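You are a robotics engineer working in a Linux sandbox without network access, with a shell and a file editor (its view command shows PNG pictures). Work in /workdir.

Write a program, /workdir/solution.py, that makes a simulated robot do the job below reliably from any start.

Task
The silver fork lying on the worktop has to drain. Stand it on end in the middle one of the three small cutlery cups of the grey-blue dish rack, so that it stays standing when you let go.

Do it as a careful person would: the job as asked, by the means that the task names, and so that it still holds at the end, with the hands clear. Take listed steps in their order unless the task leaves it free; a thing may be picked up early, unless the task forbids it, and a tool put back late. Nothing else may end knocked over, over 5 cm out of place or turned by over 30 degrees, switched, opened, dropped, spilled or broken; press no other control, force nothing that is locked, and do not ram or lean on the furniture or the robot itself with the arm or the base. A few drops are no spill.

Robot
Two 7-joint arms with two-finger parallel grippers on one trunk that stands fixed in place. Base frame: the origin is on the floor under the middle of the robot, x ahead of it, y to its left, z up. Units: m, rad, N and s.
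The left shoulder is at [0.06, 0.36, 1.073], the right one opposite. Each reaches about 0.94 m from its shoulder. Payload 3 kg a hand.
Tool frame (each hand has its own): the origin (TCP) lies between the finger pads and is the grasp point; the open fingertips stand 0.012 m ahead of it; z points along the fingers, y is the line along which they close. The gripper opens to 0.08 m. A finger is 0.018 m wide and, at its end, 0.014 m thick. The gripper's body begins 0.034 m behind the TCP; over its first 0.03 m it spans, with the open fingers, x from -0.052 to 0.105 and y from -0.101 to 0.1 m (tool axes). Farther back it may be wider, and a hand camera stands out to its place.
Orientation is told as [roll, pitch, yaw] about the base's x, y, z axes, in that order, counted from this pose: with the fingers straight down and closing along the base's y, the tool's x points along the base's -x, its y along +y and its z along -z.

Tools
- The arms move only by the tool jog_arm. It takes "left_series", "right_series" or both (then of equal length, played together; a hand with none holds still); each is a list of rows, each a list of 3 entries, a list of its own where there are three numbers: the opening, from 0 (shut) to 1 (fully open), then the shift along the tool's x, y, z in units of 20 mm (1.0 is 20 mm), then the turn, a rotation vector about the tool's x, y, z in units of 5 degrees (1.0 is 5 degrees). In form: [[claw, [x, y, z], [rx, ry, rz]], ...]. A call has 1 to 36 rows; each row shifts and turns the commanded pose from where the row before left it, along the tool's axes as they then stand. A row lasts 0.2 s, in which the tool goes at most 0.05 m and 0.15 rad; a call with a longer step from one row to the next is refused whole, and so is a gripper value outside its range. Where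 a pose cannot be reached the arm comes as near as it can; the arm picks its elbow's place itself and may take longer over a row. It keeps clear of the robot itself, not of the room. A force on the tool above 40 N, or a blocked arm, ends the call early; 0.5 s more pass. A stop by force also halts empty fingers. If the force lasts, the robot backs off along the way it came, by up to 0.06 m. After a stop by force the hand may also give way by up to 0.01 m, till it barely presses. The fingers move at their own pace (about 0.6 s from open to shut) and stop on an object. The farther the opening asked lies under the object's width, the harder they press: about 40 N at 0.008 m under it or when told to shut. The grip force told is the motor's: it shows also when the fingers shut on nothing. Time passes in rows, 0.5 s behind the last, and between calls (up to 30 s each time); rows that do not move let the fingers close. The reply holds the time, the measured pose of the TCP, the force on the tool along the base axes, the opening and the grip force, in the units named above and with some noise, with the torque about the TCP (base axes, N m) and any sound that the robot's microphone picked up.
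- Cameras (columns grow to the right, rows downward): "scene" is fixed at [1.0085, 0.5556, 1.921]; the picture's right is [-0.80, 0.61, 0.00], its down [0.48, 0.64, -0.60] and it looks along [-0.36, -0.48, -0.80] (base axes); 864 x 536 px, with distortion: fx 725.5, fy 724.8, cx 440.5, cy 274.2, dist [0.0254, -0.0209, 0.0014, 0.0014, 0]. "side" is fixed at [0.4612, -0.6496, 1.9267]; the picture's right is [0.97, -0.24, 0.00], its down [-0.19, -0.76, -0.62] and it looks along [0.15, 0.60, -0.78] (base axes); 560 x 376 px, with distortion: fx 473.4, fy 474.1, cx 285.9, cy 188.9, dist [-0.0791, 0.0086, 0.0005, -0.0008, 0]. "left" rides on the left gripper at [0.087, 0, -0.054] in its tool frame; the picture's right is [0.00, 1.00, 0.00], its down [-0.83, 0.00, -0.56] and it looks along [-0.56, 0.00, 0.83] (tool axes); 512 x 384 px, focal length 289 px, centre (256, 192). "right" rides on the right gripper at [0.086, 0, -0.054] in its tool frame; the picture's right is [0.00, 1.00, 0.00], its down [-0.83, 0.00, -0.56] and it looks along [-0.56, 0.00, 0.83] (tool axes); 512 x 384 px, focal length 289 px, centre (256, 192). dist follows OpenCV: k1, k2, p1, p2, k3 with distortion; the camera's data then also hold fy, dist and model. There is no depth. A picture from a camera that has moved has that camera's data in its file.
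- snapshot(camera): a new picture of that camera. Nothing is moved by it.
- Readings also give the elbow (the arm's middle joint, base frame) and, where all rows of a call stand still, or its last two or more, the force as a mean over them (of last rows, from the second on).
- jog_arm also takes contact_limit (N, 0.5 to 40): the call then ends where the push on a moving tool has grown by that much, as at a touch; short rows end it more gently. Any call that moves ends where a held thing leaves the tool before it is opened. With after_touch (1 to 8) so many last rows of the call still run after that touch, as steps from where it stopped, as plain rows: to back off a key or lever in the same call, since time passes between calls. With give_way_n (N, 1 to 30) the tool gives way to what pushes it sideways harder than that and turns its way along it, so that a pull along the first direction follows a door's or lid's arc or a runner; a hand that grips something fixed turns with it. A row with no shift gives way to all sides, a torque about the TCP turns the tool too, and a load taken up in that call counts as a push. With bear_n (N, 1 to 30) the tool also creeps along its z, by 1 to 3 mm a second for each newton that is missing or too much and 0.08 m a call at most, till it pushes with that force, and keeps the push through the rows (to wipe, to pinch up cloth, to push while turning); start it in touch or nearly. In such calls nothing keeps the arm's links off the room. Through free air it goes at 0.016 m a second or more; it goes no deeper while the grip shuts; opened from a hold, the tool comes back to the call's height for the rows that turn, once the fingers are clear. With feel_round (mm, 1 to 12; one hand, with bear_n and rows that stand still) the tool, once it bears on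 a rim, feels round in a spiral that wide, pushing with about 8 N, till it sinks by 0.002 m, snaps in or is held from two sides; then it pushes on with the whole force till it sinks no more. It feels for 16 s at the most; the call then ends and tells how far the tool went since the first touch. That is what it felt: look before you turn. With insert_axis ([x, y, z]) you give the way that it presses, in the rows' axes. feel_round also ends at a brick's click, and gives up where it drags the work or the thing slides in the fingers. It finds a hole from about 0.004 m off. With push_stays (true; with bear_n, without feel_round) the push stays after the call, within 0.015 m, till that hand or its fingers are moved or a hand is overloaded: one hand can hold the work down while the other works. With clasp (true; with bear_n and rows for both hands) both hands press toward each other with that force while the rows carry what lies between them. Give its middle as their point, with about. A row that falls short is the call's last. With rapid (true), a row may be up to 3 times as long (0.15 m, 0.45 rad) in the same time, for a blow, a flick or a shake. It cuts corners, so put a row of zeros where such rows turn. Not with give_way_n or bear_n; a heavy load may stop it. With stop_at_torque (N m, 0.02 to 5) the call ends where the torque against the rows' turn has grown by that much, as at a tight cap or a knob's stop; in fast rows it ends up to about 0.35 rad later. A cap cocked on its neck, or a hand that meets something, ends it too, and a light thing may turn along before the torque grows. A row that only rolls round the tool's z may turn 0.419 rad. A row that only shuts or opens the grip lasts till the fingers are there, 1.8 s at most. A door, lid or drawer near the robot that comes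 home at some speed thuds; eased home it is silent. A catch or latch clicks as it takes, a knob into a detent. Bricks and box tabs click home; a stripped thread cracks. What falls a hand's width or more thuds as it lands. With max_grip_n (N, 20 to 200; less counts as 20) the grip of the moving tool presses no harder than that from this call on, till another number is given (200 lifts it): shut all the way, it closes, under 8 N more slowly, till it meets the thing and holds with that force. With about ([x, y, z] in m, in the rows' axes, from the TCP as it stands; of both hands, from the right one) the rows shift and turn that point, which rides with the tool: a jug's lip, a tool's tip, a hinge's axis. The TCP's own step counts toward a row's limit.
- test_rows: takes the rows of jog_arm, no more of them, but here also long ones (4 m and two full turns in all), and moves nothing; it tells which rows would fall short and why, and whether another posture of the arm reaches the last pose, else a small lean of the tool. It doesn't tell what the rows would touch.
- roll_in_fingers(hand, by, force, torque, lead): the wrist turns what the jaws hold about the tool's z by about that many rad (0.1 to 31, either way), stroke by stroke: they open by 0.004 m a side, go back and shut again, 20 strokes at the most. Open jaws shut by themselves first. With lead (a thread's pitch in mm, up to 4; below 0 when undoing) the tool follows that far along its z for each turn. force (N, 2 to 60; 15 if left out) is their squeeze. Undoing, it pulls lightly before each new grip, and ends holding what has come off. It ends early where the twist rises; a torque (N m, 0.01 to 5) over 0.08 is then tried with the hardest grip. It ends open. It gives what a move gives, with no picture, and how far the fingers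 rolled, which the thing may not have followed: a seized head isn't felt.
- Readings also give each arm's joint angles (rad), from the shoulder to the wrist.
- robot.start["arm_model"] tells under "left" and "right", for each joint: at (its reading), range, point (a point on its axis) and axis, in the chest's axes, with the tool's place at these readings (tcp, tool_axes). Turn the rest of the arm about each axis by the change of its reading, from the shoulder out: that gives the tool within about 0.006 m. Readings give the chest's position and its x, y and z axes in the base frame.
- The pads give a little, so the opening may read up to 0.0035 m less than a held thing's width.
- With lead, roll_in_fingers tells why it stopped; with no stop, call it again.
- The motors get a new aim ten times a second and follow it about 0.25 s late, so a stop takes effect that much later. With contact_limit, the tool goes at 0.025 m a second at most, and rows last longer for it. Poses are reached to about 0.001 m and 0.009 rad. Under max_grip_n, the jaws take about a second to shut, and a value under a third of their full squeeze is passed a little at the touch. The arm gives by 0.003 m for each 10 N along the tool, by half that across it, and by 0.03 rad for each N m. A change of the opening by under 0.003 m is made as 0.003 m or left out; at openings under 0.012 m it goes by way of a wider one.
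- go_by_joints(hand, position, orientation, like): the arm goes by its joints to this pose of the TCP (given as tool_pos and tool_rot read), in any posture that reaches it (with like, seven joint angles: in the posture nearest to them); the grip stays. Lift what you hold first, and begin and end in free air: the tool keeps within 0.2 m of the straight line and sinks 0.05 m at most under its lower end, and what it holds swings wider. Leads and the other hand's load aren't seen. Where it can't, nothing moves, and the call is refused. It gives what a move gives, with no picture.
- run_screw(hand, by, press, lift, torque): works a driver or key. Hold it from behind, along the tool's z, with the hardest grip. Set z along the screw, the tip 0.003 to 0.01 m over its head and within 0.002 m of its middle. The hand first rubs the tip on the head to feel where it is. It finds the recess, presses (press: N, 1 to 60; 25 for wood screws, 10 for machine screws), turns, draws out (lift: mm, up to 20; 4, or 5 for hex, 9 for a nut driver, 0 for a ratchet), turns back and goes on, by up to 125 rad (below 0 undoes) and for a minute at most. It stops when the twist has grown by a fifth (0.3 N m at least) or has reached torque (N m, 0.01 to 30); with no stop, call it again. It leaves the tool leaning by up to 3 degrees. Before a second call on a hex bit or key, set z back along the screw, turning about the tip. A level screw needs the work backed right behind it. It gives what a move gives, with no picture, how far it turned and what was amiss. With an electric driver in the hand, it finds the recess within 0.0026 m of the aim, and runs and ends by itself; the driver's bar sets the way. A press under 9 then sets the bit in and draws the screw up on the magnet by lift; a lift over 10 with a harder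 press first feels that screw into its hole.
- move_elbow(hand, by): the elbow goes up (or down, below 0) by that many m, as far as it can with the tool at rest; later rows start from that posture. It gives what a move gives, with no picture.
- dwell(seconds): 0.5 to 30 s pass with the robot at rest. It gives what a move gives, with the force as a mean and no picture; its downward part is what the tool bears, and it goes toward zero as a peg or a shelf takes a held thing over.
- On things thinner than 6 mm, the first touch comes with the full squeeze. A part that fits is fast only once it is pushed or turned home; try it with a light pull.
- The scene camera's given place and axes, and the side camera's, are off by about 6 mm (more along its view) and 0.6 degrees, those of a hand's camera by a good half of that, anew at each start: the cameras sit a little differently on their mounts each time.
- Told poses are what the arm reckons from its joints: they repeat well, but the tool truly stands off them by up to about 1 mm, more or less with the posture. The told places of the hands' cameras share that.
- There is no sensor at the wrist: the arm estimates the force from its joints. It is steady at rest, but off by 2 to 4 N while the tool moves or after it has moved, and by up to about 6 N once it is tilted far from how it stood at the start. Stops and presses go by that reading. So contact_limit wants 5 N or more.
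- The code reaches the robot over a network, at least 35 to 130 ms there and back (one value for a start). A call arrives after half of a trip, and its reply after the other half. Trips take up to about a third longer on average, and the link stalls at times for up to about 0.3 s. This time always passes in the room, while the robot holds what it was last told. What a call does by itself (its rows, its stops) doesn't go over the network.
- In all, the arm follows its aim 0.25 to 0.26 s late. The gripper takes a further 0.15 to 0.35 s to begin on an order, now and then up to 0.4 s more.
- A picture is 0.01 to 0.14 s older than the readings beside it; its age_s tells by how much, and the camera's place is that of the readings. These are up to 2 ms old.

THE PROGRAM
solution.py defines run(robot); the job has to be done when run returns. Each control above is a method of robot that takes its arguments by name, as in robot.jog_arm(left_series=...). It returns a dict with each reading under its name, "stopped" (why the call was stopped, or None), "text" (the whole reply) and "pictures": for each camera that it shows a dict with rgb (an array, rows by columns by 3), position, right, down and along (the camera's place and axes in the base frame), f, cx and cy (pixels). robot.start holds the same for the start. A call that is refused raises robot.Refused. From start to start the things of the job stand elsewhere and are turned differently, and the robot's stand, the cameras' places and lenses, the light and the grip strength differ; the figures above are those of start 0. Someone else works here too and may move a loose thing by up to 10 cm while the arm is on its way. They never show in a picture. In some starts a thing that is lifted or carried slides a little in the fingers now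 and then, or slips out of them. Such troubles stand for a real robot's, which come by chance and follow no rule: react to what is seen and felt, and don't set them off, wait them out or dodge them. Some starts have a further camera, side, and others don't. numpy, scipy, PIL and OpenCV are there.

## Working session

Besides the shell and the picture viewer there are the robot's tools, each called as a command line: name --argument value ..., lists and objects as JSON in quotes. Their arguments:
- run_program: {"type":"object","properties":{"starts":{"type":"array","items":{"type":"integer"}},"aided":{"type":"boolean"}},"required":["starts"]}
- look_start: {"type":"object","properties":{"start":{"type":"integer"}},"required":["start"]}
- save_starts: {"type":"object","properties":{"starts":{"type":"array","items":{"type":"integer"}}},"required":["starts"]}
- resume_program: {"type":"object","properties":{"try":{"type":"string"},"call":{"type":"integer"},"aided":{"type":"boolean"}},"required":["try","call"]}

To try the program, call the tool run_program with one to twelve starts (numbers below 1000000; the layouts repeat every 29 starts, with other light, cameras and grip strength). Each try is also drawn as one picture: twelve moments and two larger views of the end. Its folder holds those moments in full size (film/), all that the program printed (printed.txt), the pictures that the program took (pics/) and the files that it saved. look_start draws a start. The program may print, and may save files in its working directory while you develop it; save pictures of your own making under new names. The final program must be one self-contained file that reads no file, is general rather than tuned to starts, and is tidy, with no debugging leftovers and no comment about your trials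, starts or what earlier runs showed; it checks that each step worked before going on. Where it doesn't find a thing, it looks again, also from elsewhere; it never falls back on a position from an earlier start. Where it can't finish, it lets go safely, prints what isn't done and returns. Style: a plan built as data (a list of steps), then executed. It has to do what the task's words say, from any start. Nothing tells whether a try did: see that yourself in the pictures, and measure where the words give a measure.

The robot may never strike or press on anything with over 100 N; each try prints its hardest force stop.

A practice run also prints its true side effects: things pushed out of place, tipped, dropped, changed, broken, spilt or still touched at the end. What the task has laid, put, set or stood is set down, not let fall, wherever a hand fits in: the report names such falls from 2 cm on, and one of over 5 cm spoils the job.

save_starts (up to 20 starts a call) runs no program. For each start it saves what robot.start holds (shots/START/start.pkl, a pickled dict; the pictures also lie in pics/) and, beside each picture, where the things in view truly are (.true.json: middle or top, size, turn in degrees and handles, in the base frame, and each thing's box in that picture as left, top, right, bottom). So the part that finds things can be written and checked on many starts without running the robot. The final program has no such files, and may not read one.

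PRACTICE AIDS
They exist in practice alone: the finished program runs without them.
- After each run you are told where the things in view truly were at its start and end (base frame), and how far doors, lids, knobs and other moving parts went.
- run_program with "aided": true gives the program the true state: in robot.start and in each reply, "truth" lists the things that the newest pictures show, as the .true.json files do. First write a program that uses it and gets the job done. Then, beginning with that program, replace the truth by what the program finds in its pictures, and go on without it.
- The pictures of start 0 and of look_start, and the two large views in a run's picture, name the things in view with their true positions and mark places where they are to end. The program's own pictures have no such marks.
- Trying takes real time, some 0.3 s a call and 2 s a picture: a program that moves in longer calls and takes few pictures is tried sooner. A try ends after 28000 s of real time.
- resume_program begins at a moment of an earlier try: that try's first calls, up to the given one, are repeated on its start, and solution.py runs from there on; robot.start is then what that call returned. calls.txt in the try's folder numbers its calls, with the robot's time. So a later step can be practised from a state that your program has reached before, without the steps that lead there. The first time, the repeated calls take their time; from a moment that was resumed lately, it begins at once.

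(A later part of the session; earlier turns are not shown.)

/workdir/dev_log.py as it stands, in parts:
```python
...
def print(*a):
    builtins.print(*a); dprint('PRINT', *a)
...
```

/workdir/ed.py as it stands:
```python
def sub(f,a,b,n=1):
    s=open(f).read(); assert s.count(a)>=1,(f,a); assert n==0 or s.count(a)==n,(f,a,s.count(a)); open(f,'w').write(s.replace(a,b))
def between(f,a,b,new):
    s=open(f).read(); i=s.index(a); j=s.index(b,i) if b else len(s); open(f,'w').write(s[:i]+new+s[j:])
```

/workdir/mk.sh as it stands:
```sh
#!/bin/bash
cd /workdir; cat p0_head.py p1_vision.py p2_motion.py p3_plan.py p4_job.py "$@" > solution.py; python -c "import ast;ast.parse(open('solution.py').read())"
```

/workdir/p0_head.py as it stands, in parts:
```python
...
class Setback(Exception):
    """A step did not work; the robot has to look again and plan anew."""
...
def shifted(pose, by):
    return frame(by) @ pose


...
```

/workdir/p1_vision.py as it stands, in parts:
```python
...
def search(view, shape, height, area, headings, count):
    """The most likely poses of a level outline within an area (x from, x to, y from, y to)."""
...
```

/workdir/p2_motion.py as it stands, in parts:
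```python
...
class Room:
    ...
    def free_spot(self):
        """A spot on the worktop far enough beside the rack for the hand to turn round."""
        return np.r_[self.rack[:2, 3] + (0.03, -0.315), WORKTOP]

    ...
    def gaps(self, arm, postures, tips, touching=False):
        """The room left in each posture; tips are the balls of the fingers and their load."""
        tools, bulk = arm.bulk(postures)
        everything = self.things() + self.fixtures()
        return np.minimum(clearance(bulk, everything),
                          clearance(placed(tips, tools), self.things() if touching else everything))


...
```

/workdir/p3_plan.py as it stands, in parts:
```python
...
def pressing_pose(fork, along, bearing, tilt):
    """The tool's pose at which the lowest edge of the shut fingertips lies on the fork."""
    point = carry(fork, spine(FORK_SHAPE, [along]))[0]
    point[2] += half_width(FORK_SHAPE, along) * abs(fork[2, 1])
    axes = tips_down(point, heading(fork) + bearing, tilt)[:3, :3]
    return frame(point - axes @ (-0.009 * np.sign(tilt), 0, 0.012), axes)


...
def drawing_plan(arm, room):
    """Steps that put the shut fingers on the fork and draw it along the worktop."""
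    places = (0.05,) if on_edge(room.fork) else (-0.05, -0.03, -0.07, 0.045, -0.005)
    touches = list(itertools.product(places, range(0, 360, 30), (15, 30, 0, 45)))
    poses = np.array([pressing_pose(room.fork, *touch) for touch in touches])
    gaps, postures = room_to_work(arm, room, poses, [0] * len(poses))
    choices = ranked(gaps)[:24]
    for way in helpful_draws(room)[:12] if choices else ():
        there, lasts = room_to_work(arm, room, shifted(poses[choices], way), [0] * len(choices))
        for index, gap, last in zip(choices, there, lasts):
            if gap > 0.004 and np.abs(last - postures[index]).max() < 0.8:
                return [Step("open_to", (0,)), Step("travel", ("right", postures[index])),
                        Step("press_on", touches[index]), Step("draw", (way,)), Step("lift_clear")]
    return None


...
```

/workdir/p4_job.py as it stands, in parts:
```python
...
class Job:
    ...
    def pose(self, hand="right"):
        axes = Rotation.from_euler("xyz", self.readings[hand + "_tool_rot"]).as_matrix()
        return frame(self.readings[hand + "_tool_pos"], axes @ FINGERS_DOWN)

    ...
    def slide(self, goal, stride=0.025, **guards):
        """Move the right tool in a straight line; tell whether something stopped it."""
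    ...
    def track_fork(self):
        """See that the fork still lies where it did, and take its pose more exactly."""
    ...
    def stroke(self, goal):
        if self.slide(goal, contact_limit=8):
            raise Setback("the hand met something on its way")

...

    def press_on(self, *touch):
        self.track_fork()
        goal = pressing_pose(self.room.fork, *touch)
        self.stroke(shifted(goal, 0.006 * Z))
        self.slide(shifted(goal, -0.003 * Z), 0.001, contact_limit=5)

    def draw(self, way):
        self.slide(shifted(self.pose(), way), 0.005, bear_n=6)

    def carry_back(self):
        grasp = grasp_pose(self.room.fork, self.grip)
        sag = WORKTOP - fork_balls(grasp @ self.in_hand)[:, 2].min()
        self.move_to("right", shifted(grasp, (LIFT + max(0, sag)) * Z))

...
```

```bash
cd /workdir && for s in 0 7; do grep -n "40 N\|above\|force" runs/018_start$s/dev.txt | grep -v "changed by as much" | cut -c1-400;  n=$(grep -n "stopped" runs/018_start$s/dev.txt | grep -v "changed by as much" | head -1 | cut -d: -f1); sed -n "$((n-14)),$((n+6))p" runs/018_start$s/dev.txt | cut -c1-200; done
```

```text
147:   t=133.0 jog r [0.7275, -0.1833, 0.9139] [0.0, 0.258, -1.574] q [0.4, 0.6, -0.23, 1.66, 0.49, 0.9, 1.48]  F [-2.4, -1.7, 0.2] w 0.0 stopped in row 4 (right hand): the force on the tool passed its limit at 40 N (the readings are from after the stop); the commanded pose is now the measured one 
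   look 14 t=-1.0 right {'centre': [0.715, -0.139, 0.911], 'yaw': 91.0, 'tilt': 0, 'foot_top_z': [0.9, 0.922]}
      M match_fork 0.55 [0.7142, -0.1405, 0.9] 91.0  err -1.5 0.9 0.0
      M match_spoon 0.56 [0.7717, -0.2996, 0.9] -1.0  
STEP open_to [0]
   t=122.3 jog r [0.7187, -0.1319, 1.1264] [0.001, 0.105, 0.002] q [0.29, 0.57, 0.05, 1.09, 0.01, 1.58, 0.33]  F [1.1, -1.3, -0.8] w 0.0  
STEP travel ['right', [0.44, 0.46, -0.28, 1.67, 0.45, 1.02, 1.51]]
   t=123.8 go r [0.7171, -0.1586, 1.0584] [0.056, 0.161, -0.723] q [0.32, 0.48, -0.08, 1.43, 0.21, 1.29, 0.91] dq 0.04 F [-1.5, -0.4, 0.4] w 0.0  
   t=125.4 go r [0.7153, -0.1844, 0.9895] [0.0, 0.265, -1.553] q [0.42, 0.46, -0.26, 1.67, 0.44, 1.02, 1.51] dq 0.02 F [-2.0, -1.8, 0.0] w 0.0  
STEP press_on [-0.05, 0, 15]
   look 15 t=-1.0 right {'centre': [0.715, -0.139, 0.911], 'yaw': 91.0, 'tilt': 0, 'foot_top_z': [0.9, 0.922]}
      M follow_lying 0.80 [0.7149, -0.1395, 0.9] 90.2  err -0.5 0.1 -0.8 share 0.64
   t=129.3 jog r [0.7148, -0.1846, 0.9249] [0.001, 0.262, -1.564] q [0.42, 0.54, -0.23, 1.72, 0.49, 0.9, 1.47]  F [-1.1, -1.1, -0.6] w 0.0  
   t=131.7 jog r [0.7148, -0.1846, 0.917] [0.001, 0.262, -1.564] q [0.41, 0.55, -0.23, 1.72, 0.49, 0.88, 1.47]  F [-0.9, -1.1, 0.0] w 0.0  
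STEP draw [[0.07, 0.0, 0.0]]
   t=133.0 jog r [0.7275, -0.1833, 0.9139] [0.0, 0.258, -1.574] q [0.4, 0.6, -0.23, 1.66, 0.49, 0.9, 1.48]  F [-2.4, -1.7, 0.2] w 0.0 stopped in row 4 (right hand): the force on the tool passed its li
STEP lift_clear []
   t=134.6 jog r [0.7277, -0.183, 0.9842] [0.0, 0.258, -1.574] q [0.42, 0.5, -0.25, 1.62, 0.44, 1.02, 1.54]  F [-0.6, -0.9, -1.0] w 0.0  
STEP let_go []
STEP lift_clear []
STEP open_to [0.08]
   t=136.3 jog r [0.7276, -0.1831, 0.984] [0.0, 0.258, -1.574] q [0.41, 0.5, -0.25, 1.62, 0.44, 1.02, 1.54]  F [-0.5, -1.0, -1.0] w 0.08  
103:   t=122.1 jog r [0.6761, -0.1042, 0.9152] [-0.003, 0.56, -2.476] q [-0.42, 0.62, 0.74, 2.05, -0.9, 0.16, -2.83]  F [1.0, 0.0, 2.8] w 0.0044 stopped in row 20 (right hand): the force on the tool passed its limit at 40 N (the readings are from after the stop); the commanded pose is now the measured one 
   t=51.0 go r [0.7203, 0.075, 1.0938] [-0.672, -0.031, 1.536] q [0.5, 0.52, 0.16, 1.46, -0.72, 0.71, -0.45] dq 0.01 F [0.1, -0.1, -0.2] w 0.0082  
   t=52.5 go r [0.71, 0.109, 1.1176] [-0.717, -0.365, 1.187] q [0.68, 0.52, -0.0, 1.43, -0.78, 0.68, 0.13] dq 0.03 F [-0.9, -0.9, 1.1] w 0.0082  
   t=54.1 go r [0.6989, 0.1434, 1.1422] [-0.581, -0.756, 0.805] q [0.89, 0.54, -0.22, 1.41, -0.81, 0.61, 0.71] dq 0.01 F [-0.1, 0.6, 2.0] w 0.0082  
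   t=55.8 go r [0.6952, 0.177, 1.1409] [0.007, -1.044, 0.08] q [1.07, 0.62, -0.44, 1.37, -0.85, 0.5, 1.35] dq 0.01 F [-0.5, -0.1, 0.1] w 0.0082  
STEP aim_at_cup []
PRINT Setback: again.
STEP lift_clear []
STEP carry_back []
   t=57.5 go r [0.6991, 0.1432, 1.1411] [-0.583, -0.754, 0.805] q [0.9, 0.54, -0.24, 1.41, -0.8, 0.61, 0.71] dq 0.02 F [0.2, 2.9, 0.6] w 0.0082  
   t=59.1 go r [0.7094, 0.1089, 1.1177] [-0.714, -0.368, 1.185] q [0.71, 0.52, -0.04, 1.44, -0.75, 0.67, 0.12] dq 0.02 F [0.4, 0.3, 2.0] w 0.0078  
   t=60.6 go r [0.7189, 0.075, 1.0937] [-0.669, -0.033, 1.533] q [0.51, 0.52, 0.16, 1.47, -0.72, 0.71, -0.45] dq 0.01 F [1.7, 1.2, 2.2] w 0.0078  
   t=62.1 go r [0.7299, 0.0419, 1.0701] [-0.532, 0.192, 1.936] q [0.3, 0.55, 0.35, 1.49, -0.68, 0.73, -1.01] dq 0.01 F [0.4, 2.3, -0.3] w 0.0078  
   t=63.6 go r [0.7395, 0.0077, 1.0455] [-0.379, 0.308, 2.395] q [0.09, 0.58, 0.53, 1.53, -0.67, 0.72, -1.54] dq 0.01 F [-0.3, -0.2, -0.3] w 0.0078  
   t=65.1 go r [0.7504, -0.0258, 1.023] [-0.256, 0.37, 2.866] q [-0.1, 0.64, 0.69, 1.57, -0.68, 0.68, -2.07] dq 0.02 F [-0.6, 1.9, -0.7] w 0.0078  
   t=66.6 go r [0.7591, -0.0545, 1.0019] [-0.168, 0.429, -2.998] q [-0.27, 0.72, 0.82, 1.61, -0.73, 0.62, -2.51] dq 0.06 F [1.1, -0.3, 0.3] w 0.0 stopped (right hand): the held thing left the tool; th
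PRINT Setback: the fork slipped out of the fingers.
STEP let_go []
   t=68.2 jog r [0.7592, -0.0541, 1.0019] [-0.168, 0.429, -3.0] q [-0.27, 0.72, 0.82, 1.61, -0.73, 0.62, -2.51]  F [0.3, -0.9, 0.7] w 0.0258  
STEP lift_clear []
STEP open_to [0.08]
   t=70.0 jog r [0.7592, -0.0541, 1.0019] [-0.168, 0.429, -3.0] q [-0.27, 0.72, 0.82, 1.61, -0.73, 0.62, -2.51]  F [0.4, -0.9, 0.6] w 0.0799  
```

```bash
cd /workdir && sed -n 92,112p runs/018_start7/dev.txt | cut -c1-220; grep -A3 "STEP press_on" runs/018*/dev.txt | grep -c .; grep -h -A1 "STEP press_on\|STEP draw" runs/018*/dev.txt | grep -v "look\|--" | cut -c1-230; grep -h -B1 "STEP draw" runs/018*/dev.txt | grep "t=" | cut -c1-200
```

```text
   t=103.5 go r [0.758, -0.0346, 1.0122] [0.086, 0.007, -0.206] q [0.35, 0.78, 0.11, 1.06, -0.0, 1.25, 0.64] dq 0.00 F [0.2, -1.2, 1.8] w 0.0  
   t=105.4 go r [0.7451, -0.0374, 1.0062] [0.002, -0.124, 0.716] q [0.23, 0.68, 0.29, 1.3, -0.17, 1.07, -0.2] dq 0.01 F [0.8, 0.3, -0.2] w 0.0  
   t=107.3 go r [0.733, -0.04, 1.0003] [-0.21, -0.091, 1.698] q [0.05, 0.61, 0.49, 1.52, -0.33, 0.86, -1.07] dq 0.01 F [-0.1, -0.5, 0.8] w 0.0  
   t=109.3 go r [0.7207, -0.0431, 0.9941] [-0.307, 0.208, 2.69] q [-0.14, 0.58, 0.67, 1.71, -0.5, 0.63, -1.98] dq 0.02 F [-0.3, -0.4, -0.5] w 0.0  
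   t=111.4 go r [0.7076, -0.0462, 0.9883] [0.0, 0.527, -2.482] q [-0.37, 0.64, 0.87, 1.85, -0.74, 0.42, -2.91] dq 0.01 F [0.2, 0.6, 1.2] w 0.0  
STEP press_on [-0.07, 30, 30]
   look 10 t=-1.0 right {'centre': [0.776, -0.038, 0.911], 'yaw': 8.0, 'tilt': 0, 'foot_top_z': [0.9, 0.922]}
      M follow_lying 0.84 [0.7761, -0.0384, 0.9] 8.0  err 0.0 -0.4 0.0 share 0.92
   t=115.3 jog r [0.7085, -0.0466, 0.9233] [0.003, 0.518, -2.468] q [-0.28, 0.72, 0.74, 1.84, -0.85, 0.33, -2.84]  F [0.8, 1.3, 4.3] w 0.0  
   t=117.7 jog r [0.7084, -0.0473, 0.915] [0.002, 0.527, -2.48] q [-0.26, 0.73, 0.72, 1.84, -0.87, 0.3, -2.82]  F [-0.8, -0.9, 3.7] w 0.0  
STEP draw [[-0.06, -0.1, 0.0]]
   t=122.1 jog r [0.6761, -0.1042, 0.9152] [-0.003, 0.56, -2.476] q [-0.42, 0.62, 0.74, 2.05, -0.9, 0.16, -2.83]  F [1.0, 0.0, 2.8] w 0.0044 stopped in row 20 (right hand): the force on the tool passed its limit at 40 N 
STEP lift_clear []
   t=123.7 jog r [0.6773, -0.1058, 0.9837] [-0.004, 0.558, -2.477] q [-0.61, 0.55, 0.98, 2.07, -0.75, 0.29, -2.95]  F [-0.5, -0.1, 1.5] w 0.0  
STEP let_go []
STEP lift_clear []
STEP open_to [0.08]
   t=125.8 jog r [0.6771, -0.1053, 0.9839] [-0.003, 0.56, -2.477] q [-0.61, 0.55, 0.98, 2.07, -0.75, 0.29, -2.95]  F [-0.8, 0.2, 1.3] w 0.0796  
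STEP find_rack []
   look 11 t=-1.0 left {'centre': [0.735, -0.097, 0.911], 'yaw': 34.0, 'tilt': 0, 'foot_top_z': [0.9, 0.922]}
      M follow_rack 0.67 [0.699, 0.1769, 0.988] 0.0  moved 0.4 mm 0.1 deg
74
STEP press_on [-0.05, 0, 15]
STEP draw [[0.07, 0.0, 0.0]]
   t=133.0 jog r [0.7275, -0.1833, 0.9139] [0.0, 0.258, -1.574] q [0.4, 0.6, -0.23, 1.66, 0.49, 0.9, 1.48]  F [-2.4, -1.7, 0.2] w 0.0 stopped in row 4 (right hand): the force on the tool passed its limit at 40 N (the readings are 
STEP press_on [-0.05, 0, 15]
STEP draw [[0.03, 0.02, 0.0]]
   t=352.0 jog r [0.7954, -0.1688, 0.9196] [0.0, 0.264, -1.554] q [0.35, 0.83, -0.22, 1.25, 0.48, 1.08, 1.52]  F [-1.7, -2.4, 3.6] w 0.0  
STEP press_on [-0.05, 120, 30]
STEP draw [[0.08, -0.07, 0.0]]
   t=288.9 jog r [0.6866, -0.0579, 0.9201] [-0.007, 0.525, -2.733] q [0.06, 0.53, 0.35, 1.97, -0.7, 0.19, -2.57]  F [-1.5, 1.8, 4.1] w 0.0  
STEP press_on [-0.05, 0, 15]
STEP draw [[0.03, 0.01, 0.0]]
   t=391.3 jog r [0.7049, -0.0381, 0.92] [-0.003, 0.255, 1.41] q [0.47, 0.81, 0.07, 1.22, -0.26, 1.28, -0.8]  F [-2.3, -2.0, 7.5] w 0.0  
STEP press_on [-0.05, 0, 15]
STEP draw [[-0.07, 0.02, 0.0]]
   t=230.7 jog r [0.7084, -0.0461, 0.9202] [-0.009, 0.262, 1.721] q [0.55, 0.75, -0.06, 1.35, -0.23, 1.14, -1.11]  F [2.5, -0.2, 7.1] w 0.0  
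STEP press_on [-0.05, 0, 15]
STEP draw [[0.03, 0.02, 0.0]]
   t=334.7 jog r [0.738, -0.0327, 0.9199] [-0.005, 0.265, 1.674] q [0.52, 0.9, -0.01, 1.07, -0.24, 1.28, -1.08]  F [-2.8, -1.6, 6.5] w 0.0  
STEP press_on [-0.05, 0, 15]
STEP draw [[0.02, 0.03, 0.0]]
   t=155.7 jog r [0.6764, -0.1844, 0.9192] [0.004, 0.26, -1.675] q [0.4, 0.43, -0.18, 1.92, 0.47, 0.76, 1.58]  F [1.0, -2.2, 3.8] w 0.0  
STEP press_on [-0.05, 0, 15]
STEP draw [[0.02, 0.03, 0.0]]
   t=272.2 jog r [0.6923, -0.1567, 0.9191] [0.002, 0.264, -1.7] q [0.5, 0.5, -0.25, 1.82, 0.52, 0.79, 1.62]  F [0.7, -1.6, 3.9] w 0.0  
STEP press_on [-0.05, 0, 15]
STEP draw [[0.01, -0.03, 0.0]]
   t=186.8 jog r [0.7541, -0.1755, 0.9203] [0.0, 0.258, 1.082] q [0.31, 0.82, -0.01, 1.2, -0.18, 1.31, -0.71]  F [-1.5, 1.5, 3.2] w 0.0  
STEP press_on [-0.05, 0, 15]
STEP draw [[-0.04, 0.0, 0.0]]
   t=287.3 jog r [0.7295, -0.1512, 0.92] [0.0, 0.26, 0.969] q [0.36, 0.77, -0.02, 1.28, -0.14, 1.31, -0.58]  F [0.8, 1.0, 5.1] w 0.0  
STEP press_on [-0.05, 0, 15]
STEP draw [[0.04, 0.0, 0.0]]
   t=315.2 jog r [0.7641, -0.1525, 0.9198] [-0.002, 0.257, 1.026] q [0.34, 0.91, -0.01, 1.04, -0.16, 1.39, -0.65]  F [-5.1, -0.7, 6.4] w 0.0  
STEP press_on [-0.07, 30, 30]
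STEP draw [[-0.06, -0.1, 0.0]]
   t=122.1 jog r [0.6761, -0.1042, 0.9152] [-0.003, 0.56, -2.476] q [-0.42, 0.62, 0.74, 2.05, -0.9, 0.16, -2.83]  F [1.0, 0.0, 2.8] w 0.0044 stopped in row 20 (right hand): the force on the tool passed its limit at 40 N (the readi
STEP press_on [-0.05, 0, 15]
STEP draw [[0.01, -0.03, 0.0]]
   t=325.4 jog r [0.6931, -0.1619, 0.9196] [-0.005, 0.271, -2.571] q [-0.43, 0.58, 0.75, 1.95, -0.55, 0.55, -3.08]  F [-3.2, 2.0, 7.8] w 0.0  
STEP press_on [-0.05, 0, 15]
STEP draw [[0.01, -0.03, 0.0]]
   t=418.0 jog r [0.692, -0.1662, 0.9198] [-0.007, 0.264, -2.649] q [-0.34, 0.53, 0.65, 1.96, -0.47, 0.53, -3.05]  F [-1.4, 2.1, 6.4] w 0.0  
STEP press_on [-0.05, 0, 15]
STEP draw [[0.04, 0.0, 0.0]]
   t=526.1 jog r [0.7222, -0.1649, 0.9205] [-0.003, 0.265, -2.5] q [-0.51, 0.73, 0.88, 1.81, -0.7, 0.67, -3.1]  F [-3.2, 2.4, 4.7] w 0.0  
   t=131.7 jog r [0.7148, -0.1846, 0.917] [0.001, 0.262, -1.564] q [0.41, 0.55, -0.23, 1.72, 0.49, 0.88, 1.47]  F [-0.9, -1.1, 0.0] w 0.0  
   t=350.0 jog r [0.7692, -0.1914, 0.9197] [0.0, 0.264, -1.554] q [0.36, 0.71, -0.23, 1.44, 0.49, 1.01, 1.47]  F [-0.9, -1.4, 0.6] w 0.0 stopped in row 10 (right hand): the force on the tool changed b
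   t=283.8 jog r [0.601, 0.0109, 0.9238] [-0.002, 0.522, -2.731] q [0.32, 0.41, 0.22, 2.1, -0.82, 0.18, -2.27]  F [0.7, -1.4, 1.2] w 0.0 stopped in row 8 (right hand): the force on the tool changed by
   t=389.3 jog r [0.6732, -0.0497, 0.9206] [-0.004, 0.258, 1.4] q [0.46, 0.68, 0.07, 1.44, -0.26, 1.2, -0.76]  F [0.2, -1.4, 3.3] w 0.0 stopped in row 10 (right hand): the force on the tool changed by
   t=227.2 jog r [0.7725, -0.0686, 0.9203] [-0.003, 0.262, 1.723] q [0.49, 0.97, -0.07, 0.96, -0.2, 1.3, -1.22]  F [-0.8, 0.8, 1.0] w 0.0 stopped in row 9 (right hand): the force on the tool changed b
   t=332.5 jog r [0.7105, -0.0541, 0.9204] [0.0, 0.269, 1.676] q [0.51, 0.75, -0.02, 1.33, -0.26, 1.18, -1.07]  F [-0.3, 0.0, 1.7] w 0.0 stopped in row 10 (right hand): the force on the tool changed b
   t=153.8 jog r [0.6594, -0.2148, 0.9195] [0.004, 0.26, -1.675] q [0.37, 0.37, -0.19, 2.0, 0.48, 0.74, 1.53]  F [0.6, 0.6, 1.7] w 0.0 stopped in row 10 (right hand): the force on the tool changed by 
   t=270.2 jog r [0.6743, -0.1872, 0.9195] [0.0, 0.263, -1.698] q [0.48, 0.43, -0.26, 1.92, 0.52, 0.77, 1.57]  F [0.0, -0.5, 1.6] w 0.0 stopped in row 8 (right hand): the force on the tool changed by 
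   t=184.6 jog r [0.7478, -0.1405, 0.9205] [0.002, 0.264, 1.082] q [0.35, 0.85, 0.0, 1.14, -0.18, 1.35, -0.67]  F [-0.9, 1.2, 2.3] w 0.0 stopped in row 9 (right hand): the force on the tool changed by
   t=285.3 jog r [0.7639, -0.1503, 0.9203] [0.004, 0.265, 0.972] q [0.35, 0.93, -0.03, 0.99, -0.13, 1.44, -0.61]  F [-0.9, 1.0, 1.2] w 0.0 stopped in row 8 (right hand): the force on the tool changed 
   t=313.2 jog r [0.7302, -0.152, 0.9205] [-0.002, 0.258, 1.026] q [0.35, 0.76, -0.01, 1.29, -0.16, 1.29, -0.62]  F [-0.2, -0.8, 0.8] w 0.0 stopped in row 9 (right hand): the force on the tool changed
   t=117.7 jog r [0.7084, -0.0473, 0.915] [0.002, 0.527, -2.48] q [-0.26, 0.73, 0.72, 1.84, -0.87, 0.3, -2.82]  F [-0.8, -0.9, 3.7] w 0.0  
   t=323.5 jog r [0.6866, -0.1292, 0.9201] [0.0, 0.26, -2.569] q [-0.35, 0.58, 0.74, 1.92, -0.57, 0.58, -3.01]  F [-1.1, 0.3, 1.9] w 0.0 stopped in row 10 (right hand): the force on the tool changed b
   t=415.8 jog r [0.6852, -0.1341, 0.9201] [-0.003, 0.253, -2.653] q [-0.27, 0.53, 0.64, 1.94, -0.49, 0.55, -2.98]  F [0.4, -0.6, 2.7] w 0.0 stopped in row 8 (right hand): the force on the tool change
   t=524.2 jog r [0.6869, -0.1642, 0.9201] [-0.004, 0.267, -2.5] q [-0.57, 0.65, 0.92, 1.96, -0.7, 0.61, -3.06]  F [0.0, 0.9, 4.3] w 0.0 stopped in row 9 (right hand): the force on the tool changed by
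```

```bash
cd /workdir && python - <<'EOF'
from ed import *
between('p4_job.py','    def press_on','    def carry_back','''    def press_on(self, *touch):
        self.track_fork()
        goal = pressing_pose(self.room.fork, *touch)
        self.stroke(shifted(goal, 0.006 * Z))
        if not self.slide(shifted(goal, -0.0045 * Z), 0.001, contact_limit=5):
            raise Setback("the fingers did not meet the fork")
        self.slide(shifted(self.pose(), -0.002 * Z))

    def draw(self, way):
        if self.slide(shifted(self.pose(), way), 0.005, contact_limit=12):
            raise Setback("the fork caught as it was drawn along")

''')
sub('p3_plan.py','(-0.05, -0.03, -0.07, 0.045, -0.005)','(-0.05, -0.03, 0.04, -0.005)')
EOF
cat > dev_drag.py <<'EOF'

_rng = np.random.default_rng(1)
_rk = ranked
def ranked(gaps):
    r = [i for i in _rk(gaps) if gaps[i] > 0.008]; _rng.shuffle(r); return r
_hd = helpful_draws
def helpful_draws(room):
    r = [w for w in _hd(room) if np.linalg.norm(w) > .05 and np.linalg.norm(room.fork[:3, 3] + w - room.free_spot()) < 0.09]; return [r[i] for i in _rng.permutation(len(r))] or _hd(room)
def handling_plan(arm, room):
    return drawing_plan(arm, room)
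ROUNDS = 8
EOF
./mk.sh dev_log.py dev_drag.py
```

```text
(no output)
```

run_program --starts '[12,14,19]' --aided true

```text
start 12: the program ran to its end; ended at 293 s after 125 calls; force stops 0; side effects: none; picture: runs/019_start12/film.png
truly, at the start (base frame, m): fork middle [0.744, -0.168, 0.911], turned 25.0 degrees; spoon middle [0.72, -0.3, 0.909], turned 0.0 degrees; waste knob middle [0.699, 0.501, 0.91], turned to 70.0 degrees (shut 0.0, open 70.0); dish rack middle [0.904, 0.181, 0.943], turned -90.0 degrees; toaster middle [0.932, -0.345, 0.993], turned -90.0 degrees
truly, at the end (base frame, m): fork middle [0.757, -0.091, 0.911], turned 25.0 degrees; spoon middle [0.72, -0.3, 0.909], turned 0.0 degrees; toaster middle [0.932, -0.345, 0.993], turned -90.0 degrees; dish rack middle [0.904, 0.181, 0.943], turned -90.0 degrees
truly, parts that move: waste knob turns from 0 (shut) to 70 (open) degrees: 70 at the start, 70 to 70 on the way, 70 at the end; right pan cupboard door turns from 0 (shut) to 88 (open) degrees: 0 at the start, 0 to 0 on the way, 0 at the end
Not done: the fork does not stand in the middle cup.

start 14: the program ran to its end; ended at 296 s after 132 calls; force stops 0; side effects: none; picture: runs/019_start14/film.png
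truly, at the start (base frame, m): fork middle [0.588, -0.095, 0.911], turned -81.0 degrees; second cutlery cup top [0.648, 0.176, 0.903], turned -90.0 degrees; spoon middle [0.67, -0.3, 0.909], turned 0.0 degrees; toaster middle [0.882, -0.345, 0.993], turned -90.0 degrees; waste knob middle [0.649, 0.501, 0.91], turned to 70.0 degrees (shut 0.0, open 70.0)
truly, at the end (base frame, m): fork middle [0.621, -0.18, 0.911], turned -89.0 degrees; second cutlery cup top [0.648, 0.176, 0.903], turned -90.0 degrees; spoon middle [0.67, -0.3, 0.909], turned 0.0 degrees; toaster middle [0.882, -0.345, 0.993], turned -90.0 degrees; waste knob middle [0.649, 0.501, 0.91], turned to 70.0 degrees (shut 0.0, open 70.0); dish rack middle [0.854, 0.181, 0.943], turned -90.0 degrees
truly, parts that move: waste knob turns from 0 (shut) to 70 (open) degrees: 70 at the start, 70 to 70 on the way, 70 at the end; right pan cupboard door turns from 0 (shut) to 88 (open) degrees: 0 at the start, 0 to 0 on the way, 0 at the end
Setback: the fingers did not meet the fork.
Not done: the fork does not stand in the middle cup.

start 19: the program ran to its end; ended at 293 s after 126 calls; force stops 0; side effects: none; picture: runs/019_start19/film.png
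truly, at the start (base frame, m): fork middle [0.739, -0.271, 0.911], turned -162.0 degrees; second cutlery cup top [0.698, 0.126, 0.903], turned -90.0 degrees; tea towel middle [0.27, -0.908, 0.902], its own corners [[0.103, -0.794, 0.901], [0.105, -0.799, 0.902], [0.112, -0.798, 0.904], [0.116, -0.798, 0.906]], 26% lying open; waste knob middle [0.699, 0.451, 0.91], turned to 70.0 degrees (shut 0.0, open 70.0); dish rack middle [0.904, 0.132, 0.943], turned -90.0 degrees
truly, at the end (base frame, m): fork middle [0.659, -0.194, 0.911], turned -174.0 degrees; second cutlery cup top [0.698, 0.126, 0.903], turned -90.0 degrees; spoon middle [0.72, -0.35, 0.909], turned 0.0 degrees; waste knob middle [0.699, 0.451, 0.91], turned to 70.0 degrees (shut 0.0, open 70.0); toaster middle [0.932, -0.395, 0.993], turned -90.0 degrees; dish rack middle [0.904, 0.132, 0.943], turned -90.0 degrees
truly, parts that move: waste knob turns from 0 (shut) to 70 (open) degrees: 70 at the start, 70 to 70 on the way, 70 at the end; right pan cupboard door turns from 0 (shut) to 88 (open) degrees: 0 at the start, 0 to 0 on the way, 0 at the end
Not done: the fork does not stand in the middle cup.
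```

```bash
cd /workdir && cat > dr.py <<'EOF'
import glob,re,sys,numpy as np
for d in sorted(glob.glob(f'runs/{sys.argv[1]}*/dev.txt')):
    L=open(d).read().split('\n');print(d)
    def fk(i,step=1):
        while i<len(L):
            m=re.match(r"   look \d+ \S+ \w+ \{'centre': (\[.*?\]), 'yaw': (\S+), 'tilt': (\d+)",L[i])
            if m: return np.array(eval(m[1])),float(m[2]),m[3]
            i+=1
    for i,l in enumerate(L):
        if l.startswith('STEP press_on'):
            a=fk(i);j=next(k for k in range(i+1,len(L)) if L[k].startswith(('STEP','PRINT')))
            if L[j].startswith('PRINT'): print('  ',l[14:],L[j]);continue
            b=fk(j);F=re.search(r'F (\[.*?\])',L[j+1])[1]
            print('  ',l[14:],L[j][10:],'->',b and ((b[0]-a[0])[:2].round(3),round(b[1]-a[1]),b[2]),F,'STOP' if 'stopped' in L[j+1] else '',L[j+1][-60:] if '40 N' in L[j+1] else '')
EOF
python dr.py 019
```

```text
runs/019_start12/dev.txt
   [-0.03, 180, 30] [[-0.1, 0.04, 0.0]] -> (array([-0.094,  0.03 ]), -6, '1') [2.0, -0.5, -0.9]  
   [-0.03, 0, 30] [[0.05, -0.04, 0.0]] -> (array([ 0.052, -0.041]), 5, '0') [-2.5, 4.5, 8.1]  
   [-0.03, 240, 30] [[0.01, 0.07, 0.0]] -> (array([0.012, 0.068]), -2, '0') [0.6, -3.9, 6.0]  
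   [-0.03, 330, 0] [[-0.07, 0.0, 0.0]] -> (array([-0.066,  0.001]), 0, '1') [3.9, 1.6, 2.6]  
   [-0.05, 150, 15] [[0.05, -0.04, 0.0]] -> (array([ 0.052, -0.041]), 3, '0') [-4.6, 3.8, 8.5]  
   [-0.005, 270, 15] [[0.01, -0.07, 0.0]] -> (array([ 0.013, -0.07 ]), 1, '0') [-1.3, 3.8, 3.0]  
   [-0.05, 300, 45] [[0.01, 0.07, 0.0]] -> (array([0.012, 0.069]), 0, '0') [-1.5, -1.9, 4.9]  
   [-0.005, 210, 0] [[0.04, 0.06, 0.0]] -> None [-2.5, -0.5, 6.6]  
runs/019_start14/dev.txt
   [-0.005, 180, 15] PRINT Setback: the fingers did not meet the fork.
   [0.04, 90, 30] [[0.1, 0.04, 0.0]] -> (array([0.102, 0.038]), 1, '0') [-2.6, -0.4, 7.5]  
   [-0.005, 90, 0] [[-0.07, -0.02, 0.0]] -> (array([-0.066, -0.023]), 1, '0') [1.2, 1.5, 4.0]  
   [-0.03, 90, 45] [[-0.07, 0.0, 0.0]] -> (array([-0.068, -0.001]), 0, '0') [1.6, 2.6, 7.8]  
   [0.04, 30, 0] [[0.07, 0.02, 0.0]] -> (array([0.068, 0.025]), -5, '0') [-3.7, 0.7, 5.9]  
   [-0.03, 150, 45] [[0.07, 0.0, 0.0]] -> (array([ 0.052, -0.001]), -10, '0') [-1.0, 0.1, 3.1]  
   [-0.005, 30, 0] [[-0.11, 0.0, 0.0]] -> (array([-0.112,  0.001]), 4, '0') [2.7, -0.1, 5.3]  
   [-0.03, 30, 15] [[0.01, -0.07, 0.0]] -> None [-1.0, 1.9, 5.0]  
runs/019_start19/dev.txt
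   [-0.005, 300, 0] [[0.06, 0.1, 0.0]] -> (array([0.053, 0.095]), 1, '0') [-0.8, -4.4, 4.1]  
   [0.04, 300, 15] [[-0.05, -0.04, 0.0]] -> (array([-0.052, -0.045]), -1, '0') [1.4, 2.2, 2.4]  
   [-0.03, 210, 30] [[-0.07, 0.02, 0.0]] -> (array([-0.066,  0.022]), 1, '0') [-0.8, -1.7, 5.5]  
   [-0.005, 150, 15] [[0.04, 0.06, 0.0]] -> (array([0.034, 0.059]), 1, '0') [-1.0, -4.7, 5.5]  
   [-0.005, 210, 30] [[0.01, -0.07, 0.0]] -> (array([ 0.01 , -0.065]), -16, '0') [-1.5, -0.1, 5.9]  
   [0.04, 90, 15] [[-0.04, -0.06, 0.0]] -> (array([-0.034, -0.059]), 1, '0') [0.7, 1.7, 4.3]  
   [0.04, 180, 30] [[0.08, 0.07, 0.0]] -> (array([0.084, 0.071]), 0, '0') [-3.4, -5.1, 7.0]  
   [-0.005, 270, 0] [[-0.11, 0.0, 0.0]] -> None [2.1, -1.9, 4.8]  
```

```bash
cd /workdir && ./mk.sh dev_log.py
```

```text
(no output)
```

run_program --starts '[100,101,102,103,104,105,106,107,108,109,110,111]' --aided true

```text
start 100: the program ran to its end; ended at 69 s after 42 calls; force stops 0; side effects: none; picture: runs/020_start100/film.png
truly, at the start (base frame, m): fork middle [0.732, -0.185, 0.911], turned 12.0 degrees; second cutlery cup top [0.698, 0.176, 0.903], turned -90.0 degrees; spoon middle [0.72, -0.3, 0.909], turned 0.0 degrees; dish rack middle [0.904, 0.181, 0.943], turned -90.0 degrees; waste knob middle [0.699, 0.501, 0.91], turned to 70.0 degrees (shut 0.0, open 70.0)
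truly, at the end (base frame, m): fork middle [0.718, 0.181, 0.996], turned -177.0 degrees; second cutlery cup top [0.698, 0.176, 0.903], turned -90.0 degrees; dish rack middle [0.904, 0.181, 0.943], turned -90.0 degrees; waste knob middle [0.699, 0.501, 0.91], turned to 70.0 degrees (shut 0.0, open 70.0)
truly, parts that move: waste knob turns from 0 (shut) to 70 (open) degrees: 70 at the start, 70 to 70 on the way, 70 at the end; toaster lever slides from 0 (shut) to 56 (open) mm: -0 at the start, -0 to -0 on the way, -0 at the end; browning dial turns from 0 (shut) to 240 (open) degrees: 60 at the start, 60 to 60 on the way, 60 at the end; right pan cupboard door turns from 0 (shut) to 88 (open) degrees: 0 at the start, 0 to 0 on the way, 0 at the end
The fork stands in the middle cup.

start 101: the program ran to its end; ended at 150 s after 84 calls; force stops 0; side effects: none; picture: runs/020_start101/film.png
truly, at the start (base frame, m): fork middle [0.588, -0.095, 0.911], turned -81.0 degrees; waste knob middle [0.649, 0.501, 0.91], turned to 70.0 degrees (shut 0.0, open 70.0); dish rack middle [0.854, 0.181, 0.943], turned -90.0 degrees; spoon middle [0.67, -0.3, 0.909], turned 0.0 degrees; toaster middle [0.882, -0.345, 0.993], turned -90.0 degrees
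truly, at the end (base frame, m): fork middle [0.668, 0.183, 0.996], turned -175.0 degrees; dish rack middle [0.854, 0.181, 0.943], turned -90.0 degrees; waste knob middle [0.649, 0.501, 0.91], turned to 70.0 degrees (shut 0.0, open 70.0)
truly, parts that move: waste knob turns from 0 (shut) to 70 (open) degrees: 70 at the start, 70 to 70 on the way, 70 at the end; toaster lever slides from 0 (shut) to 56 (open) mm: -0 at the start, -0 to -0 on the way, -0 at the end
Setback: the fork slipped out of the fingers.
The fork stands in the middle cup.

start 102: the program ran to its end; ended at 187 s after 100 calls; force stops 0; side effects: none; picture: runs/020_start102/film.png
truly, at the start (base frame, m): fork middle [0.858, -0.116, 0.911], turned -171.0 degrees; second cutlery cup top [0.648, 0.226, 0.903], turned -90.0 degrees; tea towel middle [0.22, -0.808, 0.902], its own corners [[0.053, -0.694, 0.901], [0.055, -0.699, 0.902], [0.061, -0.698, 0.904], [0.066, -0.698, 0.906]], 26% lying open; dish rack middle [0.854, 0.231, 0.943], turned -90.0 degrees
truly, at the end (base frame, m): fork middle [0.668, 0.23, 0.996], turned -176.0 degrees; second cutlery cup top [0.648, 0.226, 0.903], turned -90.0 degrees; dish rack middle [0.854, 0.231, 0.943], turned -90.0 degrees; waste knob middle [0.649, 0.551, 0.91], turned to 70.0 degrees (shut 0.0, open 70.0)
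truly, parts that move: waste knob turns from 0 (shut) to 70 (open) degrees: 70 at the start, 70 to 70 on the way, 70 at the end; toaster lever slides from 0 (shut) to 56 (open) mm: -0 at the start, -0 to -0 on the way, -0 at the end; right pan cupboard door turns from 0 (shut) to 88 (open) degrees: 0 at the start, 0 to 0 on the way, 0 at the end
Setback: the fork is no longer where it lay.
The fork stands in the middle cup.

start 103: the program ran to its end; ended at 163 s after 91 calls; force stops 0; side effects: none; picture: runs/020_start103/film.png
truly, at the start (base frame, m): fork middle [0.783, -0.085, 0.911], turned -108.0 degrees; second cutlery cup top [0.698, 0.226, 0.903], turned -90.0 degrees; spoon middle [0.72, -0.25, 0.909], turned 0.0 degrees; toaster lever middle [0.932, -0.347, 1.011], slid to -0.0 (shut 0.0, open 0.056); toaster middle [0.932, -0.295, 0.993], turned -90.0 degrees; waste knob middle [0.699, 0.551, 0.91], turned to 70.0 degrees (shut 0.0, open 70.0); dish rack middle [0.904, 0.231, 0.943], turned -90.0 degrees
truly, at the end (base frame, m): fork middle [0.718, 0.228, 0.996], turned -173.0 degrees; second cutlery cup top [0.698, 0.226, 0.903], turned -90.0 degrees; dish rack middle [0.904, 0.231, 0.943], turned -90.0 degrees; waste knob middle [0.699, 0.551, 0.91], turned to 70.0 degrees (shut 0.0, open 70.0)
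truly, parts that move: toaster lever slides from 0 (shut) to 56 (open) mm: -0 at the start, -0 to -0 on the way, -0 at the end; waste knob turns from 0 (shut) to 70 (open) degrees: 70 at the start, 70 to 70 on the way, 70 at the end
Setback: the fork is no longer where it lay.
Setback: the fork slipped out of the fingers.
The fork stands in the middle cup.

start 104: the program ran to its end; ended at 75 s after 43 calls; force stops 0; side effects: none; picture: runs/020_start104/film.png
truly, at the start (base frame, m): fork middle [0.756, -0.093, 0.911], turned -10.0 degrees; second cutlery cup top [0.748, 0.226, 0.903], turned -90.0 degrees; spoon middle [0.77, -0.25, 0.909], turned 0.0 degrees; toaster middle [0.982, -0.295, 0.993], turned -90.0 degrees; waste knob middle [0.749, 0.551, 0.91], turned to 70.0 degrees (shut 0.0, open 70.0); toaster lever middle [0.982, -0.347, 1.011], slid to -0.0 (shut 0.0, open 0.056)
truly, at the end (base frame, m): fork middle [0.768, 0.231, 0.996], turned -175.0 degrees; dish rack middle [0.954, 0.231, 0.943], turned -90.0 degrees
truly, parts that move: waste knob turns from 0 (shut) to 70 (open) degrees: 70 at the start, 70 to 70 on the way, 70 at the end; toaster lever slides from 0 (shut) to 56 (open) mm: -0 at the start, -0 to -0 on the way, -0 at the end; right pan cupboard door turns from 0 (shut) to 88 (open) degrees: 0 at the start, 0 to 0 on the way, 0 at the end
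The fork stands in the middle cup.

start 105: the program ran to its end; ended at 87 s after 48 calls; force stops 0; side effects: none; picture: runs/020_start105/film.png
truly, at the start (base frame, m): fork middle [0.649, -0.126, 0.911], turned 129.0 degrees; second cutlery cup top [0.698, 0.176, 0.903], turned -90.0 degrees; spoon middle [0.72, -0.3, 0.909], turned 0.0 degrees; waste knob middle [0.699, 0.501, 0.91], turned to 70.0 degrees (shut 0.0, open 70.0); toaster middle [0.932, -0.345, 0.993], turned -90.0 degrees; dish rack middle [0.904, 0.181, 0.943], turned -90.0 degrees
truly, at the end (base frame, m): fork middle [0.718, 0.181, 0.996], turned -173.0 degrees; second cutlery cup top [0.698, 0.176, 0.903], turned -90.0 degrees; dish rack middle [0.904, 0.181, 0.943], turned -90.0 degrees; waste knob middle [0.699, 0.501, 0.91], turned to 70.0 degrees (shut 0.0, open 70.0)
truly, parts that move: waste knob turns from 0 (shut) to 70 (open) degrees: 70 at the start, 70 to 70 on the way, 70 at the end; right pan cupboard door turns from 0 (shut) to 88 (open) degrees: 0 at the start, 0 to 0 on the way, 0 at the end
Setback: the fork is no longer where it lay.
The fork stands in the middle cup.

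start 106: the program ran to its end; ended at 100 s after 59 calls; force stops 0; side effects: none; picture: runs/020_start106/film.png
truly, at the start (base frame, m): fork middle [0.739, -0.271, 0.911], turned -162.0 degrees; second cutlery cup top [0.698, 0.126, 0.903], turned -90.0 degrees; spoon middle [0.72, -0.35, 0.909], turned 0.0 degrees; dish rack middle [0.904, 0.131, 0.943], turned -90.0 degrees; toaster middle [0.932, -0.395, 0.993], turned -90.0 degrees; toaster lever middle [0.932, -0.447, 1.011], slid to -0.0 (shut 0.0, open 0.056); waste knob middle [0.699, 0.451, 0.91], turned to 70.0 degrees (shut 0.0, open 70.0)
truly, at the end (base frame, m): fork middle [0.718, 0.132, 0.996], turned -173.0 degrees; dish rack middle [0.904, 0.131, 0.943], turned -90.0 degrees; waste knob middle [0.699, 0.451, 0.91], turned to 70.0 degrees (shut 0.0, open 70.0)
truly, parts that move: toaster lever slides from 0 (shut) to 56 (open) mm: -0 at the start, -0 to -0 on the way, -0 at the end; waste knob turns from 0 (shut) to 70 (open) degrees: 70 at the start, 70 to 70 on the way, 70 at the end; right pan cupboard door turns from 0 (shut) to 88 (open) degrees: 0 at the start, 0 to 0 on the way, 0 at the end
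The fork stands in the middle cup.

start 107: the program ran to its end; ended at 129 s after 77 calls; force stops 0; side effects: none; picture: runs/020_start107/film.png
truly, at the start (base frame, m): fork middle [0.818, -0.119, 0.911], turned 153.0 degrees; second cutlery cup top [0.698, 0.176, 0.903], turned -90.0 degrees; spoon middle [0.72, -0.3, 0.909], turned 0.0 degrees; waste knob middle [0.699, 0.501, 0.91], turned to 70.0 degrees (shut 0.0, open 70.0)
truly, at the end (base frame, m): fork middle [0.718, 0.179, 0.996], turned -175.0 degrees; dish rack middle [0.904, 0.181, 0.943], turned -90.0 degrees; waste knob middle [0.699, 0.501, 0.91], turned to 70.0 degrees (shut 0.0, open 70.0)
truly, parts that move: waste knob turns from 0 (shut) to 70 (open) degrees: 70 at the start, 70 to 70 on the way, 70 at the end
Setback: the fork is no longer where it lay.
The fork stands in the middle cup.

start 108: the program ran to its end; ended at 114 s after 68 calls; force stops 0; side effects: none; picture: runs/020_start108/film.png
truly, at the start (base frame, m): fork middle [0.654, -0.207, 0.911], turned -59.0 degrees; second cutlery cup top [0.648, 0.126, 0.903], turned -90.0 degrees; spoon middle [0.67, -0.35, 0.909], turned 0.0 degrees; waste knob middle [0.649, 0.451, 0.91], turned to 70.0 degrees (shut 0.0, open 70.0); toaster lever middle [0.882, -0.446, 1.011], slid to -0.0 (shut 0.0, open 0.056); toaster middle [0.882, -0.395, 0.993], turned -90.0 degrees; dish rack middle [0.854, 0.132, 0.943], turned -90.0 degrees
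truly, at the end (base frame, m): fork middle [0.668, 0.131, 0.996], turned -175.0 degrees; second cutlery cup top [0.648, 0.127, 0.903], turned -90.0 degrees; dish rack middle [0.854, 0.132, 0.943], turned -90.0 degrees; waste knob middle [0.649, 0.451, 0.91], turned to 70.0 degrees (shut 0.0, open 70.0)
truly, parts that move: waste knob turns from 0 (shut) to 70 (open) degrees: 70 at the start, 70 to 70 on the way, 70 at the end; toaster lever slides from 0 (shut) to 56 (open) mm: -0 at the start, -0 to -0 on the way, -0 at the end
Setback: the fork is no longer where it lay.
Setback: the fork slipped out of the fingers.
The fork stands in the middle cup.

start 109: the program ran to its end; ended at 90 s after 57 calls; force stops 0; side effects: none; picture: runs/020_start109/film.png
truly, at the start (base frame, m): fork middle [0.707, -0.166, 0.911], turned 76.0 degrees; second cutlery cup top [0.748, 0.176, 0.903], turned -90.0 degrees; waste knob middle [0.749, 0.501, 0.91], turned to 70.0 degrees (shut 0.0, open 70.0); spoon middle [0.77, -0.3, 0.909], turned 0.0 degrees; dish rack middle [0.954, 0.181, 0.943], turned -90.0 degrees
truly, at the end (base frame, m): fork middle [0.768, 0.178, 0.996], turned -172.0 degrees; dish rack middle [0.954, 0.181, 0.943], turned -90.0 degrees; waste knob middle [0.749, 0.501, 0.91], turned to 70.0 degrees (shut 0.0, open 70.0)
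truly, parts that move: waste knob turns from 0 (shut) to 70 (open) degrees: 70 at the start, 70 to 70 on the way, 70 at the end; right pan cupboard door turns from 0 (shut) to 88 (open) degrees: 0 at the start, 0 to 0 on the way, 0 at the end
Setback: the fork slipped out of the fingers.
The fork stands in the middle cup.

start 110: the program ran to its end; ended at 143 s after 77 calls; force stops 1, the hardest at 40 N; side effects: none; picture: runs/020_start110/film.png
truly, at the start (base frame, m): fork middle [0.658, -0.095, 0.911], turned -35.0 degrees; second cutlery cup top [0.698, 0.176, 0.903], turned -90.0 degrees; spoon middle [0.72, -0.3, 0.909], turned 0.0 degrees; toaster middle [0.932, -0.345, 0.993], turned -90.0 degrees; waste knob middle [0.699, 0.501, 0.91], turned to 70.0 degrees (shut 0.0, open 70.0); toaster lever middle [0.932, -0.396, 1.011], slid to -0.0 (shut 0.0, open 0.056); dish rack middle [0.904, 0.182, 0.943], turned -90.0 degrees
truly, at the end (base frame, m): fork middle [0.718, 0.182, 0.996], turned -174.0 degrees; second cutlery cup top [0.698, 0.177, 0.903], turned -90.0 degrees; dish rack middle [0.904, 0.182, 0.943], turned -90.0 degrees
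truly, parts that move: waste knob turns from 0 (shut) to 70 (open) degrees: 70 at the start, 70 to 70 on the way, 70 at the end; toaster lever slides from 0 (shut) to 56 (open) mm: -0 at the start, -0 to -0 on the way, -0 at the end
Setback: the fingers did not close on the fork.
The fork stands in the middle cup.

start 111: the program ran to its end; ended at 115 s after 70 calls; force stops 0; side effects: none; picture: runs/020_start111/film.png
truly, at the start (base frame, m): fork middle [0.726, -0.152, 0.911], turned 177.0 degrees; second cutlery cup top [0.648, 0.176, 0.903], turned -90.0 degrees; dish rack middle [0.854, 0.182, 0.943], turned -90.0 degrees; spoon middle [0.67, -0.3, 0.909], turned 0.0 degrees; toaster lever middle [0.882, -0.396, 1.011], slid to -0.0 (shut 0.0, open 0.056); toaster middle [0.882, -0.345, 0.993], turned -90.0 degrees; waste knob middle [0.649, 0.501, 0.91], turned to 70.0 degrees (shut 0.0, open 70.0)
truly, at the end (base frame, m): fork middle [0.668, 0.179, 0.996], turned -175.0 degrees; dish rack middle [0.854, 0.181, 0.943], turned -90.0 degrees; waste knob middle [0.649, 0.501, 0.91], turned to 70.0 degrees (shut 0.0, open 70.0)
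truly, parts that move: toaster lever slides from 0 (shut) to 56 (open) mm: -0 at the start, -0 to -0 on the way, -0 at the end; waste knob turns from 0 (shut) to 70 (open) degrees: 70 at the start, 70 to 70 on the way, 70 at the end
The fork stands in the middle cup.
```

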